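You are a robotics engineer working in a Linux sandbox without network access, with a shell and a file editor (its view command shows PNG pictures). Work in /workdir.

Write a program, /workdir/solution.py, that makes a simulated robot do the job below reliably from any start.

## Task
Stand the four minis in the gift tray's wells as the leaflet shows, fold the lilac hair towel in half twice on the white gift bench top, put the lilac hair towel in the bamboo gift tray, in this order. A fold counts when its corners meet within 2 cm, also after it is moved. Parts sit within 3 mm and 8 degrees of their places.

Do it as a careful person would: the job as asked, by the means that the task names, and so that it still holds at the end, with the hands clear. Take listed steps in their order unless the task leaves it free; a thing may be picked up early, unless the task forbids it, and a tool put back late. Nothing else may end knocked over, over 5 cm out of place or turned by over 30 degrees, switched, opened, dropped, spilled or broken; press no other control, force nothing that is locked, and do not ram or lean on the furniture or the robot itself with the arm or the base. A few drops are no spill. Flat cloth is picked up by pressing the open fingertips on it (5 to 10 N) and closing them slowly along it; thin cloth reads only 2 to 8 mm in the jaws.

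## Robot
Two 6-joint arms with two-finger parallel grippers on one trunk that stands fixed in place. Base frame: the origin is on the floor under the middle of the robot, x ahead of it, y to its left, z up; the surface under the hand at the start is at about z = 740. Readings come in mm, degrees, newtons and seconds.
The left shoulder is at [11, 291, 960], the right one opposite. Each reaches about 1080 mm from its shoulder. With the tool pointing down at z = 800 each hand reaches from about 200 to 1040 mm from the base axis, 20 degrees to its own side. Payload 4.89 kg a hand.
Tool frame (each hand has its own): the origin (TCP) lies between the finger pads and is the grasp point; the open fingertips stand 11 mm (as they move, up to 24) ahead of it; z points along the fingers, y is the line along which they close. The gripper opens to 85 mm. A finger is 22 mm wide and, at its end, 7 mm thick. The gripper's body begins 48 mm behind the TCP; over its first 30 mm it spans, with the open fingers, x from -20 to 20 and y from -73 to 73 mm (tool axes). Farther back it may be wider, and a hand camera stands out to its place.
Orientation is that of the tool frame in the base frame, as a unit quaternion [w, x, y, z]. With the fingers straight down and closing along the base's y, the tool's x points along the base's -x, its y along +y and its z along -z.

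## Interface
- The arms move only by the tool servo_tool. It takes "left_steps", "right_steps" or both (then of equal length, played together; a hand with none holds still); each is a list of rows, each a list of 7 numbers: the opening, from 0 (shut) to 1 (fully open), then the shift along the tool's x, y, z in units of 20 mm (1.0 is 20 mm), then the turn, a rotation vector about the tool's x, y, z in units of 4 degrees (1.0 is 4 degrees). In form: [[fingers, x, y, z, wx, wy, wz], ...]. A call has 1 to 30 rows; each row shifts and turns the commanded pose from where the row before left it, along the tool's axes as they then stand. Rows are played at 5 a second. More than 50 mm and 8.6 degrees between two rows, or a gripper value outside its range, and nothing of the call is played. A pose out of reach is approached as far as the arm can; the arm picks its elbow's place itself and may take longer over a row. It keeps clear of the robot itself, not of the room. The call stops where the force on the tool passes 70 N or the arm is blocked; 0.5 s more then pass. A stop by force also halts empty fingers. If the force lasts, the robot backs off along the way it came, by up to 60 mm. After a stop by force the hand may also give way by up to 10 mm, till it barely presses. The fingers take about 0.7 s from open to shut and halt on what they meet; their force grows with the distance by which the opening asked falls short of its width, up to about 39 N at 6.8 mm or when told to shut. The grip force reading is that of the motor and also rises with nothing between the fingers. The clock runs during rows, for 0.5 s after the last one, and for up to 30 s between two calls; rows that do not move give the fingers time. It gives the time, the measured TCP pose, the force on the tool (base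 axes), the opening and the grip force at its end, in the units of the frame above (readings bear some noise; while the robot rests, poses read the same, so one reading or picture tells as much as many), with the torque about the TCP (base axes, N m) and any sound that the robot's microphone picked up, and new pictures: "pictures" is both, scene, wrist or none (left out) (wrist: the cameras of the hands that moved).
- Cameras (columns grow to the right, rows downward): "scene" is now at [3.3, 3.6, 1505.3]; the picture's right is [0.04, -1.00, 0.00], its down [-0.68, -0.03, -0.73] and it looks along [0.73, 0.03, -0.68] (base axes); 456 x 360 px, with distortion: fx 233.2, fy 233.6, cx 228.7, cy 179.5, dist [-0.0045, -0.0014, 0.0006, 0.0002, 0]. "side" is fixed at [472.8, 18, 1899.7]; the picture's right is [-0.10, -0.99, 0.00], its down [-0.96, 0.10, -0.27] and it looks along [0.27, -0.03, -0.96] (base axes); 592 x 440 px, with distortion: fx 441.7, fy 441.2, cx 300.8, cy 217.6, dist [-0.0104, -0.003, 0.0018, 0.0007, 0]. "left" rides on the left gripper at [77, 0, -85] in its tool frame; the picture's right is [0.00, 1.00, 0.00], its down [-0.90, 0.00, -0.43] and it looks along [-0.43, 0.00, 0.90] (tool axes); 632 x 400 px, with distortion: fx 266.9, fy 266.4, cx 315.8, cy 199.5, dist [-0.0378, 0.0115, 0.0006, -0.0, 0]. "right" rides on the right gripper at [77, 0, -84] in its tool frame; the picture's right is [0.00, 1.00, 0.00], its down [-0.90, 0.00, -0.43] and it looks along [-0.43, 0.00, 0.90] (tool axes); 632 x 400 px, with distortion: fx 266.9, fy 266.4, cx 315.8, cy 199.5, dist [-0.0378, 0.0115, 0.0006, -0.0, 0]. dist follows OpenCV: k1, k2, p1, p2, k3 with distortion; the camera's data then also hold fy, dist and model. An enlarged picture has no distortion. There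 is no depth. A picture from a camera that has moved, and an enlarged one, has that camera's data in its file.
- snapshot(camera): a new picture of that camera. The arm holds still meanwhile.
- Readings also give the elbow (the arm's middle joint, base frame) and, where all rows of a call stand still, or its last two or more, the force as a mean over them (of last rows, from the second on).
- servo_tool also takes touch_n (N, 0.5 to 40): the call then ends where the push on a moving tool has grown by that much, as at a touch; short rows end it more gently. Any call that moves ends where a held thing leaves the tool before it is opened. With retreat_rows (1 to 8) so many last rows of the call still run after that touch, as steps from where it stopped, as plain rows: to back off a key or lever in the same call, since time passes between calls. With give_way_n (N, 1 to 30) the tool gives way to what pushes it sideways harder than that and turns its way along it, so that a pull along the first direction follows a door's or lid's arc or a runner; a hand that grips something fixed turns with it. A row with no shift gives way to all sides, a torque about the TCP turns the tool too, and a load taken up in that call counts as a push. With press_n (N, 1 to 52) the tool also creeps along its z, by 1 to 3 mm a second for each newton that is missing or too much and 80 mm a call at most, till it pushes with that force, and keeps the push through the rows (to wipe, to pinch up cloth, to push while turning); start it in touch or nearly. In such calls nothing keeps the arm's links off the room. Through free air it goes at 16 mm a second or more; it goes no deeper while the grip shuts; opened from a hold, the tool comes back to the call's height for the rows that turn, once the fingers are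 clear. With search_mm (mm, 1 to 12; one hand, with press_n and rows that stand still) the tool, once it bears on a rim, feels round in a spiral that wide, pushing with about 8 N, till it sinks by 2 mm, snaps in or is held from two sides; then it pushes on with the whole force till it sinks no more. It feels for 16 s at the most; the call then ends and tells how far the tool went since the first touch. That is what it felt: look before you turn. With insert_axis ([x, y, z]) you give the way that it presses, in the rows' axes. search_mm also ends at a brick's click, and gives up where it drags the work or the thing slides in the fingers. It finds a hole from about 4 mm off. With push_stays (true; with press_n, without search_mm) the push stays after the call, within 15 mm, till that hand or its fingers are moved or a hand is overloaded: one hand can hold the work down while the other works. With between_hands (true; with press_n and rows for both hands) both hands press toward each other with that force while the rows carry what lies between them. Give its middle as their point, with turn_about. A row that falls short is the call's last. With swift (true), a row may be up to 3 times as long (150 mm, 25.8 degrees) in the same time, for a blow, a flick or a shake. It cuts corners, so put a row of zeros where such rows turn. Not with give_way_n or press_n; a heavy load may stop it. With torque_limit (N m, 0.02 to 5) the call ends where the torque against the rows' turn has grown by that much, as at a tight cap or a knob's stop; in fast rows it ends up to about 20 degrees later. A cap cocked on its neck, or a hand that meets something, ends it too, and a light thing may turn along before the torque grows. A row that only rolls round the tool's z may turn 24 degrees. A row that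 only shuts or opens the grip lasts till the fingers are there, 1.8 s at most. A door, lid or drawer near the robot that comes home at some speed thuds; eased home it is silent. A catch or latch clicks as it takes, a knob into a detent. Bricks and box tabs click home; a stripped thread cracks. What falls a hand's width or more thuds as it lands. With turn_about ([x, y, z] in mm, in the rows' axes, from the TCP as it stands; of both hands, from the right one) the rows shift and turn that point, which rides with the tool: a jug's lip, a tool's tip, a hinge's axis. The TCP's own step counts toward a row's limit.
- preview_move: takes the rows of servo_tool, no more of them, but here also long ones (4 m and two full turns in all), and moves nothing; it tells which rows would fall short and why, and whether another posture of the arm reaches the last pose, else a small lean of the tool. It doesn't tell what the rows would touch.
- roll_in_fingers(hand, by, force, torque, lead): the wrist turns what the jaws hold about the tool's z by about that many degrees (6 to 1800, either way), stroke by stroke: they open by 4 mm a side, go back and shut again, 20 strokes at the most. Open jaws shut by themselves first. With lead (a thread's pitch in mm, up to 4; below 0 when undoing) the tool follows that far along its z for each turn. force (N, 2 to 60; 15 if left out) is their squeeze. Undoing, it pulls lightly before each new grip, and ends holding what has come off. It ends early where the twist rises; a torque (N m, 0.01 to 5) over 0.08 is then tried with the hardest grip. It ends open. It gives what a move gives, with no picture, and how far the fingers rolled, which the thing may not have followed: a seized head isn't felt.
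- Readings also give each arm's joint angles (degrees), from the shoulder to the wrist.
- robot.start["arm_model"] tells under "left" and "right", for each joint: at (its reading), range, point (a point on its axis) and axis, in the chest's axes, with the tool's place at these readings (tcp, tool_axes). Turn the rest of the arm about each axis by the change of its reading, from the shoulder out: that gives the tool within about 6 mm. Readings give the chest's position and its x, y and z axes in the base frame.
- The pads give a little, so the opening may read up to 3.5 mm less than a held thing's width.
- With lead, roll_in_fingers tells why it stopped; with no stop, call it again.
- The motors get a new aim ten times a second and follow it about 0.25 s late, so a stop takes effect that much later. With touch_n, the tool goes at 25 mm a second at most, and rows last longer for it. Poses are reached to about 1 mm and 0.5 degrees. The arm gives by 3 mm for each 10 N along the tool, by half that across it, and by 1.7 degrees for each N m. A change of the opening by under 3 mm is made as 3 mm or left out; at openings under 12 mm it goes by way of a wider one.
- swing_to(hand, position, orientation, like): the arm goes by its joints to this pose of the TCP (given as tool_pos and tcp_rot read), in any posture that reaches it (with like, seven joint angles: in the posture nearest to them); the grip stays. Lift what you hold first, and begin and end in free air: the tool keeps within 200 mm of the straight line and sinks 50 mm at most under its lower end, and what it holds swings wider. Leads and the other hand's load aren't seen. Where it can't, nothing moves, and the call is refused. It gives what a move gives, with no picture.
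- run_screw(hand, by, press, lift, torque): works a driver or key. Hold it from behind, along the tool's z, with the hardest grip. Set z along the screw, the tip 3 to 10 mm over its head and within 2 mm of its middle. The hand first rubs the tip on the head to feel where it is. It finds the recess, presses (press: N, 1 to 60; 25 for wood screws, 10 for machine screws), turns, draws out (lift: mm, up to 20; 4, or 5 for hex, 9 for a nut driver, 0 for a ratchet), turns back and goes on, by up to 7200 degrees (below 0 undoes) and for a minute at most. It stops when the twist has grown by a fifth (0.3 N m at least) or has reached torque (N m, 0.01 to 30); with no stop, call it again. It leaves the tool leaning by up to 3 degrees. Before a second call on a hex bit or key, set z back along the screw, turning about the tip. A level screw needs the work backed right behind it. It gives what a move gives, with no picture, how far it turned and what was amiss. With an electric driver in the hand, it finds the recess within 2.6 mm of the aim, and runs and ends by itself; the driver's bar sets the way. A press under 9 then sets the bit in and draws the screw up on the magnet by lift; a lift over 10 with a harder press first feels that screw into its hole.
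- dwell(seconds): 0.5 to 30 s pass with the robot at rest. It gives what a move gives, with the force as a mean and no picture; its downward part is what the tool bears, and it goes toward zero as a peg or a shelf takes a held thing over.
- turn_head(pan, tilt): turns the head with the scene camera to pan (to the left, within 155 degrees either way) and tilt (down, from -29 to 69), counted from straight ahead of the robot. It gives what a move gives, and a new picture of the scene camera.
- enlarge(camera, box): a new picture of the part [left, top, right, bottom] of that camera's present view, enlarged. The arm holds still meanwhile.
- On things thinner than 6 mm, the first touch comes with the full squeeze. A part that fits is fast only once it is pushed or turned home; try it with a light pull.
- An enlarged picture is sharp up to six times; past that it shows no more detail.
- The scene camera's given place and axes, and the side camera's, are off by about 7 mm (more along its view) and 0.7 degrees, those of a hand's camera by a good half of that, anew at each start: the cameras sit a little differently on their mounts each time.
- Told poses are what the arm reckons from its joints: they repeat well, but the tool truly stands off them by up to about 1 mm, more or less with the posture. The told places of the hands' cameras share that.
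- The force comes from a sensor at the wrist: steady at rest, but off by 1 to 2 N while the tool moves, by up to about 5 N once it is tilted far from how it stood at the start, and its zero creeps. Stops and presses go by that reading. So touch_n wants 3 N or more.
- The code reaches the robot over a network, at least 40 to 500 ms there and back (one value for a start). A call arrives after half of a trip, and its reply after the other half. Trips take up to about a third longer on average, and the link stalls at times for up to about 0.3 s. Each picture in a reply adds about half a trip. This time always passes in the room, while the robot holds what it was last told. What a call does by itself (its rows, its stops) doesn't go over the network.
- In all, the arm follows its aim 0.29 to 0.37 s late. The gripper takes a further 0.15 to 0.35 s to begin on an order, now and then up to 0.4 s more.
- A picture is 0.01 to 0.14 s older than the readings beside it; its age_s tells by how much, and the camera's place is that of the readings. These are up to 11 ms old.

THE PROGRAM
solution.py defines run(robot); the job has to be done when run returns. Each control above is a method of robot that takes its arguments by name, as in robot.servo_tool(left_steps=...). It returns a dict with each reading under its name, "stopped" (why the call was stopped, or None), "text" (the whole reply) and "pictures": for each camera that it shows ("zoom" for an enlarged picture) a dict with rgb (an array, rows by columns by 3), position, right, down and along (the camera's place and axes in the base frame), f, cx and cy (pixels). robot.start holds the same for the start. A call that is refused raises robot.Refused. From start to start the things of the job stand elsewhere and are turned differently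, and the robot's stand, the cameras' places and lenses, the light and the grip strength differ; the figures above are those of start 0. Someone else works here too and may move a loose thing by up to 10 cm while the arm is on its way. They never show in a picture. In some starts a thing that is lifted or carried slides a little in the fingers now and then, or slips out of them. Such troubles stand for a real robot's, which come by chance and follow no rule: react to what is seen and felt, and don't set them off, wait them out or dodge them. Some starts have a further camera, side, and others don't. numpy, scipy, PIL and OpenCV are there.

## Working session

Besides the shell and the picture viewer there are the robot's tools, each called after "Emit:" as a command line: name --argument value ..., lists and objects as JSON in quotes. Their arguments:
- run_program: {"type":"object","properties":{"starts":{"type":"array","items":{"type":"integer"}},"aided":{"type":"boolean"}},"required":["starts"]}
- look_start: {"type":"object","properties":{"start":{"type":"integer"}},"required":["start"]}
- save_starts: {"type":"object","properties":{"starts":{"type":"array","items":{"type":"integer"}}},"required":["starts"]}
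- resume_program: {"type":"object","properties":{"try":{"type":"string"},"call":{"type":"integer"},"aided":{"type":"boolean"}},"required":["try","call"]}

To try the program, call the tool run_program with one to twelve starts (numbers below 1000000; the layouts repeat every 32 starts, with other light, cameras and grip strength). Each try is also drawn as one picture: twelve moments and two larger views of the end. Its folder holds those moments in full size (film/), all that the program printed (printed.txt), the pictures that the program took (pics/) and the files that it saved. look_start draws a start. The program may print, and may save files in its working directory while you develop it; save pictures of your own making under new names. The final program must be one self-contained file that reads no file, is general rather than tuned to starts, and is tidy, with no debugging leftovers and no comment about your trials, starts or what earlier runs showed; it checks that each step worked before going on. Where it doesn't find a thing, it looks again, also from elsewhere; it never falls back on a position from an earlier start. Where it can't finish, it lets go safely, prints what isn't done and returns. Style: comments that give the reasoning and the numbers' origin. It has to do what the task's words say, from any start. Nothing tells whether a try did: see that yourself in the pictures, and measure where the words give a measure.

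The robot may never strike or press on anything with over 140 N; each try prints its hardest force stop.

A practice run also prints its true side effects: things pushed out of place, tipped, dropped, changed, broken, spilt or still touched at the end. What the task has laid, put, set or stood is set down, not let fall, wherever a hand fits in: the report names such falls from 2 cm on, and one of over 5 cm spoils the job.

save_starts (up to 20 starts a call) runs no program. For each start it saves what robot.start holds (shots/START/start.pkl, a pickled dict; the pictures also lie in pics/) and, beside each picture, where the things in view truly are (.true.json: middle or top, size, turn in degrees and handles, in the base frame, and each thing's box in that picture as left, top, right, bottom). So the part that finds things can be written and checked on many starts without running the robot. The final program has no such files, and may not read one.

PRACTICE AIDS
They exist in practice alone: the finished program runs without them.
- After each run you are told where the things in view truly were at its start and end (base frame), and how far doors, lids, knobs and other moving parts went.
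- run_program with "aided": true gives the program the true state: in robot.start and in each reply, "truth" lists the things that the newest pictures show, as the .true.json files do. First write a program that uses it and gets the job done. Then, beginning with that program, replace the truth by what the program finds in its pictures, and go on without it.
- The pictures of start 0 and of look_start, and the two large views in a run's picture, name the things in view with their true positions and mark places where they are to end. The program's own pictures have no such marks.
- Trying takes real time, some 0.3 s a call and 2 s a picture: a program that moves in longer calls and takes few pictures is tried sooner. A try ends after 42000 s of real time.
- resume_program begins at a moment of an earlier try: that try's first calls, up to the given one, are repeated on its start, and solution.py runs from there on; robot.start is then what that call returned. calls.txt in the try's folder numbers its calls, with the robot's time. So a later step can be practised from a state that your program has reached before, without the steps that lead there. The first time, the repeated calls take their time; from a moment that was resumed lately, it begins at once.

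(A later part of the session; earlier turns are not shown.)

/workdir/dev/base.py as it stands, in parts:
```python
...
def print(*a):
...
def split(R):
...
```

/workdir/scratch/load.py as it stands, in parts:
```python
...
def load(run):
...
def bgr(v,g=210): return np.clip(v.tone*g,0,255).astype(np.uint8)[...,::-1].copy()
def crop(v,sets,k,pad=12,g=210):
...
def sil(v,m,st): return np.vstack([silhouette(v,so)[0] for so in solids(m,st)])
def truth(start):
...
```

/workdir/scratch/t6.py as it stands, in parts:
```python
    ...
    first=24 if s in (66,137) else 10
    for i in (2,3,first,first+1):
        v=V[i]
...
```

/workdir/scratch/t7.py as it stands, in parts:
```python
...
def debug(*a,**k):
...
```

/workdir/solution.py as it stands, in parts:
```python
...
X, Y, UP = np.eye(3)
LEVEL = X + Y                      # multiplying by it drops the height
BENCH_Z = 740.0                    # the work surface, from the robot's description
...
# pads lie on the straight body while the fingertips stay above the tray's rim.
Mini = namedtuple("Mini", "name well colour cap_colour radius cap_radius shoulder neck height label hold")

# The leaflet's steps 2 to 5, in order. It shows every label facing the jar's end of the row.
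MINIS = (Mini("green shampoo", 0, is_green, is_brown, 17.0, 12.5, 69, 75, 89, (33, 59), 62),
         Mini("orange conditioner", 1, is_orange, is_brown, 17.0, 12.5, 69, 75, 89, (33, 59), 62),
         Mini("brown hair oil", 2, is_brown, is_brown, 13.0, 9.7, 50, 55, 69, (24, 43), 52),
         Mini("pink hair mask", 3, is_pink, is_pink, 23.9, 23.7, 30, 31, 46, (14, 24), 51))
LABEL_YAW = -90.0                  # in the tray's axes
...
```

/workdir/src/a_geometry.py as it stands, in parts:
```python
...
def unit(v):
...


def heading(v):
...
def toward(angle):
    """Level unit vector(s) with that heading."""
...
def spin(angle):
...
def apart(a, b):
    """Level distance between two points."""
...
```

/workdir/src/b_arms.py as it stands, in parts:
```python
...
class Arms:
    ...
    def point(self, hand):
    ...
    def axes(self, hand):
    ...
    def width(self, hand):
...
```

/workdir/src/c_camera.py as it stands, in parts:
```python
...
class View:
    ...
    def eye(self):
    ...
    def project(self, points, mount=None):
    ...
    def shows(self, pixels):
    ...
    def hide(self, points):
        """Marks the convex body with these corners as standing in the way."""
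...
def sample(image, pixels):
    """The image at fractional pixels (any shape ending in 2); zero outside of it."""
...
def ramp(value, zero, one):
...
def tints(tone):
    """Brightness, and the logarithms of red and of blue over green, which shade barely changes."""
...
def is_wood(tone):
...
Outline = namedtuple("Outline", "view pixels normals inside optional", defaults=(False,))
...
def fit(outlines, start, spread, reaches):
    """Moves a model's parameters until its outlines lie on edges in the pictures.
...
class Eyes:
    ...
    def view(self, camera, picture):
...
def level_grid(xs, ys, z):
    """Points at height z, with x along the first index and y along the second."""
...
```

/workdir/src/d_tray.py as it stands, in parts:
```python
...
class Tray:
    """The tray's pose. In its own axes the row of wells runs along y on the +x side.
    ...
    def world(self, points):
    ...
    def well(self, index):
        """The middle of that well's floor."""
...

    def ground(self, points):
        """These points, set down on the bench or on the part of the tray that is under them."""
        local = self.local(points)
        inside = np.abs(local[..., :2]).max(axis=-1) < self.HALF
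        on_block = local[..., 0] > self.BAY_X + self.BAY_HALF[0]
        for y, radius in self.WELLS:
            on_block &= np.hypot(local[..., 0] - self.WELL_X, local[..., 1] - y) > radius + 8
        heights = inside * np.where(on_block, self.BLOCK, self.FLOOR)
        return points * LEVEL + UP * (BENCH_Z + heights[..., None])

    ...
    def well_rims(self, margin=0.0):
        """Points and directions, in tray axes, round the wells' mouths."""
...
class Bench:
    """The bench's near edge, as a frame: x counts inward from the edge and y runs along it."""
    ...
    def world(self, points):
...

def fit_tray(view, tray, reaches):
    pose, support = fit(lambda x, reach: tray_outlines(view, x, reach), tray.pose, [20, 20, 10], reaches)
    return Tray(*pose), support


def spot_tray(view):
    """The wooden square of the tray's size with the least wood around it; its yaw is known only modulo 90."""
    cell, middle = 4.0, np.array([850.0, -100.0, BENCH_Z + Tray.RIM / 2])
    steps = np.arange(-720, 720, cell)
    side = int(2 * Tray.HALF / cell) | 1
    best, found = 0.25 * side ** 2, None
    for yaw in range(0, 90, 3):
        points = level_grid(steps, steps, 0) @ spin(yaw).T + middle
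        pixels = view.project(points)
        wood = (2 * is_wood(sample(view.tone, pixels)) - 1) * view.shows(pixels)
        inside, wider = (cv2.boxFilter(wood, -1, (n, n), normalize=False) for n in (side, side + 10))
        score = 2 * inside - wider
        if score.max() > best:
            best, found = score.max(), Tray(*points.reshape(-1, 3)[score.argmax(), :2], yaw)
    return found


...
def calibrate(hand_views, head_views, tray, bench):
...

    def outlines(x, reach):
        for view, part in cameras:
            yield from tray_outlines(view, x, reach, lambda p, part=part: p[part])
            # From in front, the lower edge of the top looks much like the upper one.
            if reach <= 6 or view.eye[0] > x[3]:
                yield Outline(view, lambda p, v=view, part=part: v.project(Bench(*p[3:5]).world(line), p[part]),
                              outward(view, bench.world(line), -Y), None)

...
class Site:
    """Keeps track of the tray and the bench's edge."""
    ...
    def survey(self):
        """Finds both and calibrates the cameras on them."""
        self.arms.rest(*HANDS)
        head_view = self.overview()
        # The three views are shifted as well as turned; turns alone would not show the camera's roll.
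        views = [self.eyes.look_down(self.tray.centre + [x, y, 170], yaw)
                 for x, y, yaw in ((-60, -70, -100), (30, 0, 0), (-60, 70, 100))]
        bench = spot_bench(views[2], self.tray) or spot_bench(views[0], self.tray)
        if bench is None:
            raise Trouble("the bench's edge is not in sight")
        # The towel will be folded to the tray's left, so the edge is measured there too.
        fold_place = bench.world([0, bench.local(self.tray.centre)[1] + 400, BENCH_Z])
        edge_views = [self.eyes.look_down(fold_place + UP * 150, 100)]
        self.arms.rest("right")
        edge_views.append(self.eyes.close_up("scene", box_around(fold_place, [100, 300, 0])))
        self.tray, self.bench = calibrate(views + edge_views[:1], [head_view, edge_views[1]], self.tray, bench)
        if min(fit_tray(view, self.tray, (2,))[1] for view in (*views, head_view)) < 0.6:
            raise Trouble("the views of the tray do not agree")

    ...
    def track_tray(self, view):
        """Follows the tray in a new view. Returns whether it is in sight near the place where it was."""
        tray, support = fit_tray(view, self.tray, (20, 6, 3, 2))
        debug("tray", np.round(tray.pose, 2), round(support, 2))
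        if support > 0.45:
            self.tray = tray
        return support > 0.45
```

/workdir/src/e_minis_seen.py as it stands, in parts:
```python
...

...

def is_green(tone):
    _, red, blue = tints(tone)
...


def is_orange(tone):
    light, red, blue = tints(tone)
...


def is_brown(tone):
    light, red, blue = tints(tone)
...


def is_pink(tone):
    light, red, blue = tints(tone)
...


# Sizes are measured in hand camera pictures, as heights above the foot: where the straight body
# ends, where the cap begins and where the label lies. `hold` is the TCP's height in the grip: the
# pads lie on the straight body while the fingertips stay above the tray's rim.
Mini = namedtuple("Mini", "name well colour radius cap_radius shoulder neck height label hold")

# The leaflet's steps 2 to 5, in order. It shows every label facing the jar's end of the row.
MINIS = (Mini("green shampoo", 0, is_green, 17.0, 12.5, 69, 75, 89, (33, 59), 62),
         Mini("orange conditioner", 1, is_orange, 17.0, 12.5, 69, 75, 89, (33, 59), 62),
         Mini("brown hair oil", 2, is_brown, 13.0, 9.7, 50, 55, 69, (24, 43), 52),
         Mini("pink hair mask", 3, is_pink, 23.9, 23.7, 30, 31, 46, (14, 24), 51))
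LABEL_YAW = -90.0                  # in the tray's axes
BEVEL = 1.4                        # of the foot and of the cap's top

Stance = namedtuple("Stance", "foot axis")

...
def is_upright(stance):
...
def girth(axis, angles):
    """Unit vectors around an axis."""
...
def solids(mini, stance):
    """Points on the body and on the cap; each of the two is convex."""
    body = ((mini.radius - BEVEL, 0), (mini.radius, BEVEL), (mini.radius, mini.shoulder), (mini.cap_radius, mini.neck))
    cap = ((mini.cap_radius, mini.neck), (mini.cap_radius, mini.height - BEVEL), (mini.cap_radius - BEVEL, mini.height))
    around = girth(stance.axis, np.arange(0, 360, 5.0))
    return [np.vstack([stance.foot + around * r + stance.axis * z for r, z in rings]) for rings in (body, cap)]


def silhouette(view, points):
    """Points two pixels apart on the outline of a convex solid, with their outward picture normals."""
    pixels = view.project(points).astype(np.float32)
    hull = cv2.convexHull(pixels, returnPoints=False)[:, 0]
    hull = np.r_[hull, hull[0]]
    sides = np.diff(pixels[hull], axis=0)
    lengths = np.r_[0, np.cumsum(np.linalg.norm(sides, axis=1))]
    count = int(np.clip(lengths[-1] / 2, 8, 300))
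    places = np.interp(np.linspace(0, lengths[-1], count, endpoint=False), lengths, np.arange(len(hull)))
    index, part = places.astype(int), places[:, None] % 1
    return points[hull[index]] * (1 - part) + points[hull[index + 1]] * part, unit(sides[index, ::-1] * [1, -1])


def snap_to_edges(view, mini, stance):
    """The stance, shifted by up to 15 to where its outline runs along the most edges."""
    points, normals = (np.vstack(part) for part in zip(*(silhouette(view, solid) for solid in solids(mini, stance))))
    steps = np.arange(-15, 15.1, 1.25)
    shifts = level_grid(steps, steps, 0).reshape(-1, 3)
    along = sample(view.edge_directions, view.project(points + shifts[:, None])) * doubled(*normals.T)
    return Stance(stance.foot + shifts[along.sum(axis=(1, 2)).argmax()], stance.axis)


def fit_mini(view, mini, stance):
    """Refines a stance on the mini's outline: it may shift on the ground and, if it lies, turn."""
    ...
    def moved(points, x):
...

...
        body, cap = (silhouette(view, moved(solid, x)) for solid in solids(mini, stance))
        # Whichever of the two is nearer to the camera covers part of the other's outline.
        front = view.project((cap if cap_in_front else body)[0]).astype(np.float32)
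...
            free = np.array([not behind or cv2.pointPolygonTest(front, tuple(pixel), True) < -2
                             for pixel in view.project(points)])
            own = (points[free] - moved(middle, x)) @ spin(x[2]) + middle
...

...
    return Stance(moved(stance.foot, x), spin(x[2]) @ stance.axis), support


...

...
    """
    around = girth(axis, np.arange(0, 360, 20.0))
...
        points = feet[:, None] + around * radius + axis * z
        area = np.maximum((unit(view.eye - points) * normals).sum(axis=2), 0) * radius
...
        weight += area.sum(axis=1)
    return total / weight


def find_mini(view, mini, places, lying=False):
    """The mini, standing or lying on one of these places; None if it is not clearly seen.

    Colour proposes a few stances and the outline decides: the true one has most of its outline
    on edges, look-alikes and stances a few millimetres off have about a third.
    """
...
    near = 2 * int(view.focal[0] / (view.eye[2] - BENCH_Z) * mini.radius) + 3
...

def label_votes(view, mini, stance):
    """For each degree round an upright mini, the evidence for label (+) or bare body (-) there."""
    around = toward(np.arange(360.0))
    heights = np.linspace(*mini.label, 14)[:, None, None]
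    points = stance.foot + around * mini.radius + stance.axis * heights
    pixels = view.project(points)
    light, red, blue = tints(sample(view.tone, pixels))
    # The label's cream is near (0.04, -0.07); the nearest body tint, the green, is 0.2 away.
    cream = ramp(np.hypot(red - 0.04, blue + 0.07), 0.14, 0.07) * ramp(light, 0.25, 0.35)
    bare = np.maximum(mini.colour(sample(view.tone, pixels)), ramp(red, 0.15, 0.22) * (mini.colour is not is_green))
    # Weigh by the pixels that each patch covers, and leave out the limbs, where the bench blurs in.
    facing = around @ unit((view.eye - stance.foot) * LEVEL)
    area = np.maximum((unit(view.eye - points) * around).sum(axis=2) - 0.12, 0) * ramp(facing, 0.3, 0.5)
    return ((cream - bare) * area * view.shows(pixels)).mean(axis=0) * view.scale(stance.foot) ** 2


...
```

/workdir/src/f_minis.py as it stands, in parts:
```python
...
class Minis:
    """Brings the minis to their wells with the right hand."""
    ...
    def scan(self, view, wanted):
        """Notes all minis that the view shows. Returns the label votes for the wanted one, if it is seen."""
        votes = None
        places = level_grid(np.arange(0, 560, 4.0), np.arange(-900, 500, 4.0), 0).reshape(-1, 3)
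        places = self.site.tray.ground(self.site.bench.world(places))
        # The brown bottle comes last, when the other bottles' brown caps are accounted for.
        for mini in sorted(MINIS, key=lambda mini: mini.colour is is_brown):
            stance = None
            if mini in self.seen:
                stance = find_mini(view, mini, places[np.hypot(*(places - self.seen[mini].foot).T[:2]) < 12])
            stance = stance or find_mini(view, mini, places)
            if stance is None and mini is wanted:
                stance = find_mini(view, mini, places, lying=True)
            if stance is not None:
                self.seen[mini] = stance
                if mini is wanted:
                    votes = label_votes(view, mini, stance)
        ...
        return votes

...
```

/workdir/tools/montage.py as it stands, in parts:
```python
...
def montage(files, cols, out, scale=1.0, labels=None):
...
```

View /workdir/scratch/m.png

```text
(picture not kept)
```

```bash
cd /workdir && python3 - <<'EOF'
p='src/e_minis_seen.py'; s=open(p).read()
a=s.index('# The colour limits'); b=s.index('# Sizes are measured')
s=s[:a]+'''# The colour limits lie between the measured (red, blue) tints: green (-0.15, -0.19), bamboo
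# (0.21, -0.36), orange (0.38, -0.50), brown (0.52, -0.50), the caps (0.24, -0.15) and pink
# (0.28, 0.06). Gloss draws each of them toward the bench's (0, 0).

def is_green(tone):
    _, red, blue = tints(tone)
    return ramp(red, -0.02, -0.07) * ramp(blue, -0.04, -0.09)


def is_orange(tone):
    light, red, blue = tints(tone)
    redness = red + 0.45 * blue
    return ramp(redness, 0.08, 0.12) * ramp(redness, 0.26, 0.22) * ramp(blue, -0.16, -0.24) * ramp(light, 0.3, 0.45)


def is_brown(tone):
    light, red, blue = tints(tone)
    return ramp(red + 0.8 * blue, 0.0, 0.04) * ramp(blue, -0.06, -0.14) * ramp(light, 0.7, 0.6)


def is_pink(tone):
    light, red, blue = tints(tone)
    return ramp(red - np.maximum(blue, -2 * blue), 0.07, 0.12) * ramp(light, 0.35, 0.45)


'''+s[b:]
s=s.replace("name well colour cap_colour radius","name well colour radius").replace("is_green, is_brown,","is_green,").replace("is_orange, is_brown,","is_orange,").replace("is_brown, is_brown,","is_brown,").replace("is_pink, is_pink,","is_pink,")
a=s.index('    def outlines(x, reach):\n        body, cap'); b=s.index('def label_votes')
s=s[:a]+'''    def outlines(x, _):
        body, cap = (silhouette(view, moved(solid, x)) for solid in solids(mini, stance))
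        # Whichever of the two is nearer to the camera covers part of the other's outline.
        front = view.project((cap if cap_in_front else body)[0]).astype(np.float32)
        for (points, normals), behind in ((body, cap_in_front), (cap, not cap_in_front)):
            free = np.array([not behind or cv2.pointPolygonTest(front, tuple(pixel), True) < -2
                             for pixel in view.project(points)])
            own = (points[free] - moved(middle, x)) @ spin(x[2]) + middle
            yield Outline(view, lambda p, own=own: view.project(moved(own, p)), normals[free], None)

    x, support = fit(outlines, np.zeros(3), [9, 9, 0.01 if is_upright(stance) else 15], (3, 3, 2))
    return Stance(moved(stance.foot, x), spin(x[2]) @ stance.axis), support


def colour_share(view, mini, coloured, feet, axis):
    """For each foot, the share of a mini's visible body there that is `coloured`.

    The label's band is left out, and so are the bottles' caps, which mirror the lamps.
    """
    around = girth(axis, np.arange(0, 360, 20.0))
    is_jar = mini.cap_radius > 0.9 * mini.radius
    rings = [(mini.radius, z, around) for z in np.arange(mini.height - 3 if is_jar else mini.shoulder, 0, -5.0)
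             if not mini.label[0] - 2 < z < mini.label[1] + 2]
    rings += [(r, mini.height, axis) for r in (8, 14, 20) if is_jar]
    total, weight = np.zeros(len(feet)), np.full(len(feet), 1e-6)
    for radius, z, normals in rings:
        points = feet[:, None] + around * radius + axis * z
        area = np.maximum((unit(view.eye - points) * normals).sum(axis=2), 0) * radius
        total += (sample(coloured, view.project(points)) * area).sum(axis=1)
        weight += area.sum(axis=1)
    return total / weight


def find_mini(view, mini, places, lying=False):
    """The mini, standing or lying on one of these places; None if it is not clearly seen.

    Colour proposes a few stances and the outline decides: the true one has most of its outline
    on edges, look-alikes and stances a few millimetres off have about a third.
    """
    coloured = np.float32(mini.colour(view.tone) * (1 - view.hidden))
    near = 2 * int(view.focal[0] / (view.eye[2] - BENCH_Z) * mini.radius) + 3
    middles = places + UP * (mini.radius if lying else mini.height / 2)
    middles = middles[sample(cv2.dilate(cv2.blur(coloured, (4, 4)), np.ones((near, near))), view.project(middles)) > 0.7]
    proposals, starts = [], []
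    for axis in (toward(np.arange(0, 360, 15.0)) if lying else [UP]) if len(middles) else ():
        feet = middles - axis * mini.height / 2
        proposals += zip(colour_share(view, mini, coloured, feet, axis), (Stance(foot, axis) for foot in feet))
    for _, stance in sorted(proposals, key=lambda proposal: -proposal[0]):
        if len(starts) < 10 and all(apart(stance.foot, other.foot) > 15 for other in starts):
            starts.append(stance)
    best, found = 0.85, None
    for start in starts:
        stance, support = fit_mini(view, mini, snap_to_edges(view, mini, start))
        share = colour_share(view, mini, coloured, stance.foot[None], stance.axis)[0]
        in_sight = view.shows(view.project(np.vstack(solids(mini, stance)))).mean()
        if in_sight > 0.6 and support > 0.5 and share > 0.15 and support + share / 2 > best:
            best, found = support + share / 2, stance
            debug("  mini", mini.name, stance.foot, round(support, 2), round(share, 2), level=2)
    return found


'''+s[b:]
open(p,'w').write(s)
EOF
sed -i 's/colour_match(vw,m,c\[None\],UP)/colour_share(vw,m,np.float32(m.colour(vw.tone)),c[None],UP)/; s#for d in sorted(glob.glob(./workdir/runs/017_\*.)):#for d in sorted(glob.glob("/workdir/runs/01[67]_*")):#; s/for i in (2,3,first,first+1)/for i in (2,3,4,first,first+1)/' scratch/t7.py; time python3 scratch/t7.py
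```

```text
18 [-0.19 -0.79  0.18] 0.4 -0.03 [0.98, 1.0, 1.0, 1.0] 
4 [1.6  0.37 0.46] 1.0 0.25 [0.97, 1.0, 0.99, 0.94] | 2 gr 5.1 0.88 0.91 v1.0| 2 or 4.6 0.79 0.87 v1.0| 2 pi 4.3 0.75 0.97 v1.0| 4 pi 4.4 0.71 0.94 v1.0
1003 [ 0.49 -1.13 -0.08] 0.3 0.0 [1.0, 1.0, 1.0, 1.0] 
101 [ 0.39 -0.35 -0.51] 0.7 -0.03 [0.98, 1.0, 1.0, 1.0] 
137 [-0.22  0.05 -0.21] 0.0 -0.01 [0.95, 0.99, 1.0, 1.0] | 24 or NONE 0.67 0.28
2575 [-0.51  0.95 -0.45] 0.1 0.0 [1.0, 1.0, 1.0, 1.0] 
3212 [-0.06  0.87 -0.18] 0.3 0.02 [0.99, 1.0, 1.0, 1.0] 
5009 [ 0.97  0.26 -0.17] 1.5 0.05 [0.98, 1.0, 1.0, 1.0] | 10 pi NONE 0.58 0.91
66 [ 0.07  0.3  -0.35] 0.4 -0.05 [1.0, 1.0, 0.99, 1.0] 
80 [ 0.44 -0.07 -0.41] 0.4 0.02 [0.98, 1.0, 1.0, 1.0] 
green shampoo 35 [[0.59, 0.74, 0.77, 0.89], [0.3, 0.51, 0.67, 0.92]]
orange conditioner 28 [[0.62, 0.71, 0.79, 0.96], [0.3, 0.57, 0.76, 0.89]]
brown hair oil 29 [[0.69, 0.77, 0.81, 0.98], [0.28, 0.58, 0.68, 0.9]]
pink hair mask 32 [[0.58, 0.65, 0.73, 0.86], [0.64, 0.83, 0.93, 0.98]]
real	1m2.126s
user	1m2.334s
sys	0m1.426s
```

```bash
cd /workdir && sed -i 's/support > 0.45/support > 0.6/' src/d_tray.py && python3 tools/build.py dev
```

```text
1238 lines
```

Emit:
run_program --starts '[80,137,3212]'

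```text
start 80: the program ran to its end; ended at 186 s after 97 calls; force stops 0; side effects: none; picture: runs/018_start80/film.png
truly, at the start (base frame, mm): bamboo gift tray middle [809.0, -225.0, 756.0], turned 90.0 degrees; green mini shampoo bottle middle [828.0, -513.0, 784.0], turned -34.0 degrees; orange mini conditioner bottle middle [693.0, -501.0, 784.0], turned 90.0 degrees; brown mini hair oil bottle middle [957.0, -425.0, 774.0], turned 5.0 degrees; pink mini hair mask jar middle [814.0, -429.0, 763.0], turned 78.0 degrees; lilac hair towel middle [859.0, 237.0, 743.0], its own corners [[689.0, 38.0, 743.0], [978.0, 3.0, 743.0], [1033.0, 438.0, 743.0], [736.0, 472.0, 745.0]], 99% lying open; white gift bench top top [960.0, 0.0, 740.0], turned -90.0 degrees; bamboo gift tray top [809.0, -257.0, 746.0], turned 90.0 degrees
truly, at the end (base frame, mm): bamboo gift tray middle [809.0, -225.0, 756.0], turned 90.0 degrees; green mini shampoo bottle middle [718.0, -127.0, 790.0], turned 91.0 degrees; orange mini conditioner bottle middle [693.0, -501.0, 784.0], turned 90.0 degrees; brown mini hair oil bottle middle [957.0, -425.0, 774.0], turned 5.0 degrees; pink mini hair mask jar middle [814.0, -429.0, 763.0], turned 78.0 degrees; lilac hair towel middle [859.0, 237.0, 743.0], its own corners [[689.0, 38.0, 743.0], [978.0, 3.0, 743.0], [1033.0, 438.0, 743.0], [736.0, 472.0, 745.0]], 99% lying open; white gift bench top top [960.0, 0.0, 740.0], turned -90.0 degrees; bamboo gift tray top [809.0, -257.0, 746.0], turned 90.0 degrees
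Trouble: the green shampoo is not where it was
Trouble: the green shampoo is not where it was
Trouble: the green shampoo is not where it was

start 137: the program ran to its end; ended at 358 s after 159 calls; force stops 0; side effects: none; picture: runs/018_start137/film.png
truly, at the start (base frame, mm): bamboo gift tray middle [837.0, -249.0, 756.0], turned -89.0 degrees; green mini shampoo bottle middle [693.0, -440.0, 784.0], turned 82.0 degrees; orange mini conditioner bottle middle [665.0, -387.0, 784.0], turned -174.0 degrees; brown mini hair oil bottle middle [851.0, -450.0, 774.0], turned 77.0 degrees; pink mini hair mask jar middle [927.0, -435.0, 763.0], turned -15.0 degrees; lilac hair towel middle [880.0, 218.0, 743.0], its own corners [[777.0, -23.0, 743.0], [1064.0, 30.0, 743.0], [986.0, 462.0, 743.0], [692.0, 405.0, 745.0]], 99% lying open; white gift bench top top [910.0, 0.0, 740.0], turned -90.0 degrees; bamboo gift tray top [837.0, -218.0, 746.0], turned -89.0 degrees
truly, at the end (base frame, mm): bamboo gift tray middle [837.0, -249.0, 756.0], turned -89.0 degrees; green mini shampoo bottle middle [931.0, -345.0, 790.0], turned -90.0 degrees; orange mini conditioner bottle middle [871.0, -346.0, 790.0], turned -89.0 degrees; brown mini hair oil bottle middle [837.0, -218.0, 780.0], turned -83.0 degrees; pink mini hair mask jar middle [886.0, -492.0, 763.0], turned -17.0 degrees; lilac hair towel middle [880.0, 218.0, 743.0], its own corners [[777.0, -23.0, 743.0], [1064.0, 30.0, 743.0], [986.0, 462.0, 743.0], [692.0, 405.0, 745.0]], 99% lying open; white gift bench top top [910.0, 0.0, 740.0], turned -90.0 degrees; bamboo gift tray top [837.0, -218.0, 746.0], turned -89.0 degrees
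Trouble: the tray is not where it was
Trouble: the brown hair oil has slid in the fingers
Trouble: the brown hair oil is not where it was
Trouble: the brown hair oil is not where it was

start 3212: the program ran to its end; ended at 396 s after 166 calls; force stops 0; side effects: none; picture: runs/018_start3212/film.png
truly, at the start (base frame, mm): bamboo gift tray middle [791.0, -143.0, 756.0], turned -101.0 degrees; green mini shampoo bottle middle [845.0, -380.0, 784.0], turned -161.0 degrees; orange mini conditioner bottle middle [686.0, -399.0, 784.0], turned -29.0 degrees; brown mini hair oil bottle middle [978.0, -436.0, 774.0], turned -35.0 degrees; pink mini hair mask jar middle [765.0, -415.0, 763.0], turned -54.0 degrees; lilac hair towel middle [848.0, 332.0, 743.0], its own corners [[638.0, 175.0, 743.0], [913.0, 77.0, 743.0], [1061.0, 490.0, 743.0], [779.0, 588.0, 745.0]], 99% lying open; white gift bench top top [910.0, 100.0, 740.0], turned -90.0 degrees; bamboo gift tray top [797.0, -112.0, 746.0], turned -101.0 degrees
truly, at the end (base frame, mm): bamboo gift tray middle [791.0, -143.0, 756.0], turned -101.0 degrees; green mini shampoo bottle middle [863.0, -257.0, 790.0], turned -105.0 degrees; orange mini conditioner bottle middle [686.0, -399.0, 784.0], turned -29.0 degrees; brown mini hair oil bottle middle [978.0, -436.0, 774.0], turned -35.0 degrees; pink mini hair mask jar middle [765.0, -415.0, 763.0], turned -54.0 degrees; lilac hair towel middle [848.0, 332.0, 743.0], its own corners [[638.0, 175.0, 743.0], [913.0, 77.0, 743.0], [1061.0, 490.0, 743.0], [779.0, 588.0, 745.0]], 99% lying open; white gift bench top top [910.0, 100.0, 740.0], turned -90.0 degrees; bamboo gift tray top [797.0, -112.0, 746.0], turned -101.0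 degrees
Trouble: the tray is not where it was
Trouble: the green shampoo is not where it was
Trouble: the green shampoo is not where it was
```

```bash
cd /workdir; for s in 80 137 3212; do grep -E "plan|slide|lowered|search|TROUBLE|end|Error" runs/018_start$s/log.txt | cut -c1-90 | head -24; grep " tray \[" runs/018_start$s/log.txt | awk '{printf "%s ", $NF}'; echo; done
```

```text
[c20 p11 t35] plan 125.13331329276224 0.0 0 30
[c28 p14 t51] slide [0 0] 0.47 0.2
[c34 p14 t60] lowered [ 0.39  0.41 -0.1 ] [0.8, 0.7, 0.7]
[c54 p23 t98] TROUBLE the green shampoo is not where it was
[c75 p34 t142] TROUBLE the green shampoo is not where it was
[c96 p45 t183] TROUBLE the green shampoo is not where it was
[c97 p45 t186] end, real 406
0.96 
[c18 p10 t34] plan -171.7926277575117 -0.0 0 20
[c26 p13 t55] slide [0 0] 0.43 0.16
[c29 p13 t63] lowered [ 0.3  -0.72  0.01] [-0.3, -0.5, 1.5]
[c41 p18 t84] plan 84.69487426734696 0.0 0 19
[c49 p21 t100] slide [0 0] 0.53 0.21
[c49 p21 t100] TROUBLE the tray is not where it was
[c51 p21 t109] lowered [-34.12 128.81  -0.  ] [-0.1, 0.3, 2.0]
[c59 p24 t124] plan 0.0 0.0 0 19
[c67 p27 t139] slide [0 0] 0.69 0.22
[c71 p27 t148] lowered [0.11 0.83 0.31] [-0.4, 0.0, 1.6]
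[c81 p31 t167] plan -166.29055863805357 -0.0 0 14
[c89 p34 t190] slide [ 1 -3] 0.41 0.08
[c89 p34 t190] TROUBLE the brown hair oil has slid in the fingers
[c91 p34 t198] lowered [ 25.38 129.57   2.1 ] [0.1, 0.3, 1.0]
[c105 p40 t228] plan -6.693607326035078 -0.0 0 17
[c123 p49 t270] TROUBLE the brown hair oil is not where it was
[c140 p58 t313] plan -6.692686417485618 -0.0 0 17
[c158 p67 t353] TROUBLE the brown hair oil is not where it was
[c159 p67 t358] end, real 795
1.0 1.0 0.38 1.0 1.0 1.0 1.0 1.0 1.0 
[c20 p11 t43] plan 56.30060130334783 0.0 0 30
[c28 p14 t59] slide [0 0] 0.71 0.3
[c28 p14 t59] TROUBLE the tray is not where it was
[c30 p14 t68] lowered [-65.51 144.91   0.4 ] [0.6, 0.0, 0.3]
[c40 p18 t92] plan 0.0 0.0 0 32
[c48 p21 t107] slide [0 0] 0.82 0.3
[c54 p21 t118] lowered [ 0.62 -0.4   0.  ] [0.1, -0.1, 0.1]
[c104 p45 t235] TROUBLE the green shampoo is not where it was
[c165 p76 t390] TROUBLE the green shampoo is not where it was
[c166 p76 t396] end, real 788
0.23 1.0 1.0 0.92 0.79 
```

```bash
cd /workdir && grep -E "^\[c(3[5-9]|4[0-5]) " runs/018_start80/log.txt | cut -c1-100;  grep -E "^\[c(10[0-9]|11[0-3]) " runs/018_start137/log.txt | cut -c1-100; grep -E "^\[c(5[5-9]|6[0-9]|7[0-9]) " runs/018_start3212/log.txt | cut -c1-100
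cat > scratch/t6.py <<'EOF'
exec(open('/workdir/scratch/load.py').read())
ims=[]
A=load('018_start80');B=load('018_start137');C=load('018_start3212')
for v,pose in ((B[21],(837,-249,-89.2)),(C[14],(791,-142.2,-101.2))):
    im=bgr(v)
    for R,c in (((3,2),(0,200,0)),((20,6,3,2),(0,0,255))):
        t,su=fit_tray(v,Tray(*pose),R); print(t.pose,su)
        for p in v.project(t.world(np.vstack([t.silhouette(v.eye)[0],t.well_rims()[0][::2]]))): cv2.circle(im,tuple(np.round(p).astype(int).tolist()),1,c,-1)
    ims.append(im)
sm=[]
for v,k,c in ((A[15],0,(717,-127,746)),(B[41],2,(837,-218,746)),(C[22],0,(863,-257,746)),(C[23],0,(863,-257,746))):
    m=MINIS[k]; st,su=fit_mini(v,m,Stance(np.array(c,float),UP)); sn=snap_to_edges(v,m,st)
    print(st.foot,su,colour_share(v,m,np.float32(m.colour(v.tone)),st.foot[None],UP),sn.foot-st.foot,v.white)
    sm.append(cv2.resize(crop(v,[sil(v,m,st)[::3]],3,25),(316,400)))
montage(ims+[np.hstack(sm[:2]),np.hstack(sm[2:])],2,'scratch/m.png')
EOF
python3 scratch/t6.py
```

```text
[c42 p17 t71] seen green shampoo [ 719.5 -126.1  746. ] 
[c103 p39 t221] seen brown hair oil [ 838.1 -217.7  746. ] 
[c105 p40 t228] seen brown hair oil [ 837.1 -218.1  746. ] 
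[c105 p40 t228] tray [ 836.61 -249.18  -89.19] 1.0
[c105 p40 t228] label -172.5 1.5
[c105 p40 t228] plan -6.693607326035078 -0.0 0 17
[c111 p43 t239] seen brown hair oil [ 838.  -217.7  746. ] 
[c72 p29 t158] seen green shampoo [ 864.3 -258.   746. ] 
[ 836.65 -248.57  -89.26] 0.34545454545454546
[ 836.07 -247.93  -88.81] 0.2962962962962963
[ 790.58 -141.82 -101.15] 0.19444444444444445
[ 790.53 -141.78 -101.12] 0.2777777777777778
[ 717.37 -125.32  746.  ] 0.6040268456375839 [0.28] [0. 0. 0.] [148. 156. 150.]
[ 837.41 -217.41  746.  ] 0.8468468468468469 [0.04] [0. 0. 0.] [176. 170. 155.]
[ 862.75 -255.44  746.  ] 0.6778523489932886 [0.26] [0. 0. 0.] [142. 144. 135.]
[ 864.92 -254.43  746.  ] 0.75 [0.02] [2.5 0.  0. ] [130. 136. 127.]
```

View /workdir/scratch/m.png

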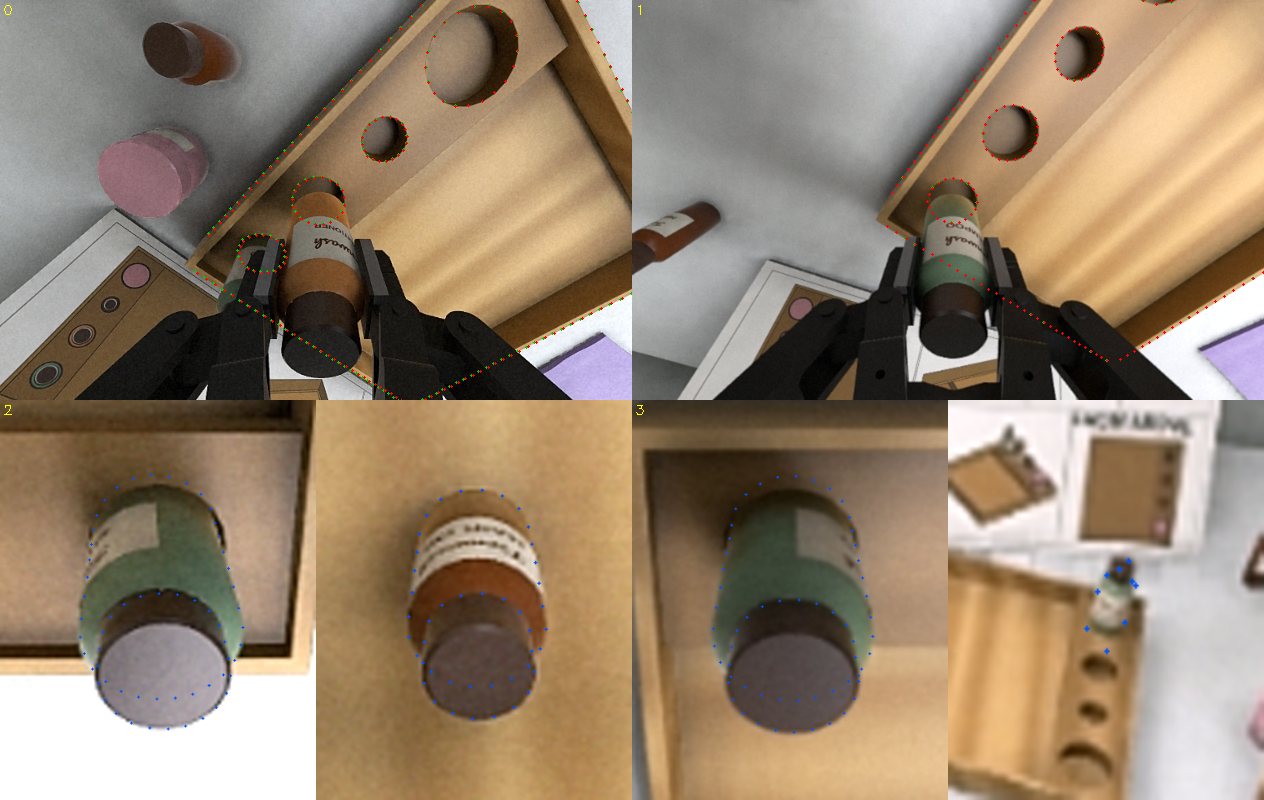

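```bash
cd /workdir && python3 - <<'EOF'
p='src/e_minis_seen.py'; s=open(p).read()
s=s.replace('Stance = namedtuple("Stance", "foot axis")','''# Where a mini's foot is, where its axis points, and how much of it a well hides.
Stance = namedtuple("Stance", "foot axis sunk", defaults=(0.0,))''')
s=s.replace('''    body = ((mini.radius - BEVEL, 0), (mini.radius, BEVEL), (mini.radius, mini.shoulder), (mini.cap_radius, mini.neck))''','''    body = ((mini.radius - BEVEL, stance.sunk), (mini.radius, max(BEVEL, stance.sunk)),
            (mini.radius, mini.shoulder), (mini.cap_radius, mini.neck))''')
s=s.replace("return Stance(stance.foot + shifts[along.sum(axis=(1, 2)).argmax()], stance.axis)","return stance._replace(foot=stance.foot + shifts[along.sum(axis=(1, 2)).argmax()])")
s=s.replace("return Stance(moved(stance.foot, x), spin(x[2]) @ stance.axis), support","return Stance(moved(stance.foot, x), spin(x[2]) @ stance.axis, stance.sunk), support")
a=s.index('def colour_share'); b=s.index('def find_mini')
s=s[:a]+'''def colour_share(view, mini, coloured, feet, axis):
    """For each foot, the share of a mini's visible body there that is `coloured`.

    The label's band is left out, and so are the bottles' caps, which mirror the lamps. What is
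    seen at a grazing angle mirrors the ground, and counts for little.
    """
    around = girth(axis, np.arange(0, 360, 20.0))
    is_jar = mini.cap_radius > 0.9 * mini.radius
    rings = [(mini.radius, z, around) for z in np.arange(mini.height - 3 if is_jar else mini.shoulder, 0, -5.0)
             if not mini.label[0] - 2 < z < mini.label[1] + 2]
    if is_jar:
        rings += [(radius, mini.height, axis) for radius in (8, 14, 20)]
    else:
        rings.append((mini.radius - 1.5, mini.shoulder + 2, unit(around + axis)))
    total, weight = np.zeros(len(feet)), np.full(len(feet), 1e-6)
    for radius, z, normals in rings:
        points = feet[:, None] + around * radius + axis * z
        rays = unit(view.eye - points)
        area = np.maximum((rays * normals).sum(axis=2), 0) ** 2 * radius * (is_jar or (rays * around).sum(axis=2) > 0)
        total += (sample(coloured, view.project(points)) * area).sum(axis=1)
        weight += area.sum(axis=1)
    return total / weight


'''+s[b:]
s=s.replace("def find_mini(view, mini, places, lying=False):","def find_mini(view, mini, places, tray, lying=False):")
s=s.replace("    middles = places + UP *","    middles = tray.ground(places) + UP *")
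s=s.replace("            starts.append(stance)\n","            starts.append(stance._replace(sunk=(Tray.BLOCK - Tray.FLOOR) * (tray.at_well(stance.foot) and not lying)))\n")
open(p,'w').write(s)
p='src/d_tray.py'; s=open(p).read()
a=s.index('    def ground'); b=s.index('    def silhouette')
s=s[:a]+'''    def at_well(self, points):
        """Whether these points are over a well, or too near to one for a mini to stand beside it."""
        x, y, _ = self.local(points).T
        return np.any([np.hypot(x - self.WELL_X, y - middle) < radius + 8 for middle, radius in self.WELLS], axis=0)

    def ground(self, points):
        """These points, set down on the bench or on the part of the tray that is under them."""
        local = self.local(points)
        on_block = (local[:, 0] > self.BAY_X + self.BAY_HALF[0]) & ~self.at_well(points)
        heights = (np.abs(local[:, :2]).max(axis=1) < self.HALF) * np.where(on_block, self.BLOCK, self.FLOOR)
        return points * LEVEL + UP * (BENCH_Z + heights[:, None])

'''+s[b:]
a=s.index('def fit_tray'); b=s.index('def spot_tray')
s=s[:a]+'''def fit_tray(view, tray, reaches):
    pose, support = fit(partial(tray_outlines, view), tray.pose, [20, 20, 10], reaches)
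    return Tray(*pose), support


'''+s[b:]
a=s.index('        tray, support = fit_tray(view, self.tray, (20, 6, 3, 2))')
s=s[:a]+'''        tray, support = fit_tray(view, self.tray, (20, 10, 6))
        if support > 0.6:
            # The narrow search is the more exact for starting from the old pose, if the tray has stayed there.
            self.tray, _ = fit_tray(view, self.tray if apart(tray.centre, self.tray.centre) < 2 else tray, (3, 3, 2))
        debug("tray", np.round(tray.pose, 1), np.round(self.tray.pose, 1), round(support, 2))
        return support > 0.6
'''
s=s.replace("if min(fit_tray(view, self.tray, (2,))[1] for view in (*views, head_view)) < 0.6:","if min(fit_tray(view, self.tray, (3,))[1] for view in (*views, head_view)) < 0.6:")
open(p,'w').write(s)
p='src/f_minis.py'; s=open(p).read()
a=s.index('        votes = None\n        places'); b=s.index('            if stance is not None:\n                self.seen[mini] = stance')
s=s[:a]+'''        tray, votes = self.site.tray, None
        places = self.site.bench.world(level_grid(np.arange(0, 560, 4.0), np.arange(-900, 500, 4.0), 0).reshape(-1, 3))
        # The brown bottle comes last, when the other bottles' brown caps are accounted for.
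        for mini in sorted(MINIS, key=lambda mini: mini.colour is is_brown):
            stance = None
            if mini in self.seen:
                stance = find_mini(view, mini, self.seen[mini].foot[None], tray)
            stance = stance or find_mini(view, mini, places, tray)
            if stance is None and mini is wanted:
                stance = find_mini(view, mini, places, tray, lying=True)
'''+s[b:]
open(p,'w').write(s)
EOF
cat > scratch/t8.py <<'EOF'
# every hover view: is a mini found right under the hand?  every in-hand view: tray tracked?
exec(open('/workdir/scratch/load.py').read())
last={}
def debug(*a,**k):
    if a[0]=='  mini': last[a[1]]=a[2:]
    if a[0]=='tray': last['t']=a[1:]
stat={m.name:[] for m in MINIS}
for d in sorted(glob.glob('/workdir/runs/'+sys.argv[1])):
    s=int(d.split('start')[1]); V=load(d.split('/')[-1]); T=truth(s); tr=T['bamboo gift tray']; tray=Tray(*tr['centre'][:2],tr['yaw']); E=T['white gift bench top_top']['top'][0]-310
    site=Site(None,None); site.bench=Bench(E,0); M=Minis(None,None,site); done=set(); print(s,end=': ')
    for i,v in enumerate(V):
        if not v or v.camera!='right': continue
        p=v.arms.point('right'); key=(*np.round(p/8),round(heading(v.arms.axes('right')[:,0])/10)); site.tray=tray
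        if key in done: continue
        done.add(key); last.clear()
        if abs(p[2]-875)<3:
            M.scan(v,None); hit=[(n,x) for n,x in last.items() if apart(x[0],p)<8]
            if not hit: print(f'p{i} NONE',end=' ')
            for n,x in hit: stat[n].append(x[1:])
            if hit and tray.at_well(hit[0][1][0]):
                site.track_tray(v); m=[m for m in MINIS if m.name==hit[0][0]][0]; print(f'{m.name[:2]}{apart(site.tray.well(m.well),hit[0][1][0]):.1f}',end=' ')
        elif v.arms.width('right')<60 and p[2]>825:
            m=min(MINIS,key=lambda m:apart(tray.well(m.well),p)); R=v.arms.axes('right'); M.seen[m]=Stance(p+R@[0,0,m.hold],UP)
            for o,st in M.seen.items(): v.hide(np.vstack(solids(o,st)))
            site.track_tray(v); print(f'T{last["t"][2]}/{apart(site.tray.well(m.well),tray.well(m.well)):.1f}',end=' ')
    print()
for k,v in stat.items():
    if v: print(k,len(v),np.percentile(v,[0,25,50,100],axis=0).T.round(2).tolist())
EOF
time python3 scratch/t8.py '01[678]_*'
```

```text
18: T1.0/0.4 gr0.7 T1.0/0.1 T1.0/0.3 T1.0/0.2 or0.7 or0.5 T1.0/0.7 p55 NONE T1.0/0.5 br0.8 T1.0/5.6 T1.0/6.2 T1.0/6.4 pi0.5 
4: T0.86/1.5 gr1.1 T1.0/1.4 or1.0 T1.0/1.4 br0.2 T1.0/0.6 pi0.5 p44 NONE 
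1003: 
101: 
137: 
2575: 
3212: T1.0/1.2 
5009: T1.0/0.1 
66: T0.92/4.8 T0.77/0.7 gr5.6 T1.0/0.6 or1.0 T1.0/0.6 br0.8 T0.79/4.5 pi1.5 
80: 
137: T1.0/1.0 gr1.2 T0.91/0.8 T1.0/0.3 or0.7 T1.0/0.2 
3212: T1.0/1.2 T1.0/0.7 gr0.4 gr0.3 
80: T0.93/1.3 gr0.4 p21 NONE p26 NONE p29 NONE 
green shampoo 52 [[0.55, 0.73, 0.77, 0.89], [0.68, 0.75, 0.82, 0.89]]
orange conditioner 21 [[0.7, 0.76, 0.84, 0.95], [0.72, 0.76, 0.78, 0.98]]
brown hair oil 18 [[0.69, 0.74, 0.8, 0.9], [0.17, 0.37, 0.6, 0.81]]
pink hair mask 13 [[0.57, 0.6, 0.62, 0.73], [0.98, 0.98, 0.99, 0.99]]
real	1m8.162s
user	1m8.809s
sys	0m0.:00s
```

```bash
cd /workdir && cat > scratch/t6.py <<'EOF'
exec(open('/workdir/scratch/load.py').read())
ims=[]
for run,s in (('016_start18',18),('017_start66',66)):
    V=load(run); tr=truth(s)['bamboo gift tray']; tray=Tray(*tr['centre'][:2],tr['yaw']); n=0
    for i,v in enumerate(V):
        if not v or v.camera!='right': continue
        p=v.arms.point('right'); m=min(MINIS,key=lambda m:apart(tray.well(m.well),p))
        if apart(tray.well(m.well),p)>10: continue
        R=v.arms.axes('right'); v.hide(np.vstack(solids(m,Stance(p+R@[0,0,m.hold] if v.arms.width('right')<60 else tray.well(m.well),UP))))
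        t1,su=fit_tray(v,tray,(20,10,6)); t2,_=fit_tray(v,t1,(3,3,2))
        if apart(t2.well(m.well),tray.well(m.well))>3:
            print(run,i,t1.pose-tray.pose,t2.pose-tray.pose); n+=1
            if n>2 or s==18 and n>1: continue
            im=bgr(v); im[is_wood(v.tone)<.5,2]//=2
            for t,c in ((tray,(0,200,0)),(t2,(0,0,255))):
                for q in v.project(t.world(np.vstack([t.silhouette(v.eye)[0],t.well_rims()[0][::2]]))): cv2.circle(im,tuple(np.round(q).astype(int).tolist()),1,c,-1)
            ims.append(im)
A=load('018_start80'); B=load('016_start18')
ims+=[bgr(A[21]),bgr(A[26]),bgr(B[55])]; print(A[21].arms.point('right'),B[55].arms.point('right'))
montage(ims,3,'scratch/m.png',.9)
EOF
python3 scratch/t6.py; grep -E "^\[c(4[5-9]|5[0-9]|6[0-2]) " runs/018_start80/log.txt | cut -c1-100
```

```text
016_start18 71 [ 4.66 -0.42  0.19] [ 5.27 -0.3   0.13]
016_start18 77 [5.15 0.57 0.21] [5.78 0.14 0.21]
016_start18 83 [5.28 0.24 0.21] [5.99 0.02 0.2 ]
017_start66 45 [ 1.19  3.4  -0.32] [ 0.61  4.25 -0.32]
017_start66 53 [ 5.28 -0.03 -0.35] [ 5.9  -0.15 -0.46]
[ 731.7 -127.4  874.1] [ 762.  -196.7  875.1]
[c48 p20 t84] seen green shampoo [ 732.5 -128.3  746. ] 
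[c54 p23 t98] seen green shampoo [ 732.5 -128.3  746. ] 
[c54 p23 t98] TROUBLE the green shampoo is not where it was
[c57 p25 t101] seen green shampoo [ 732.4 -128.5  746. ] 
```

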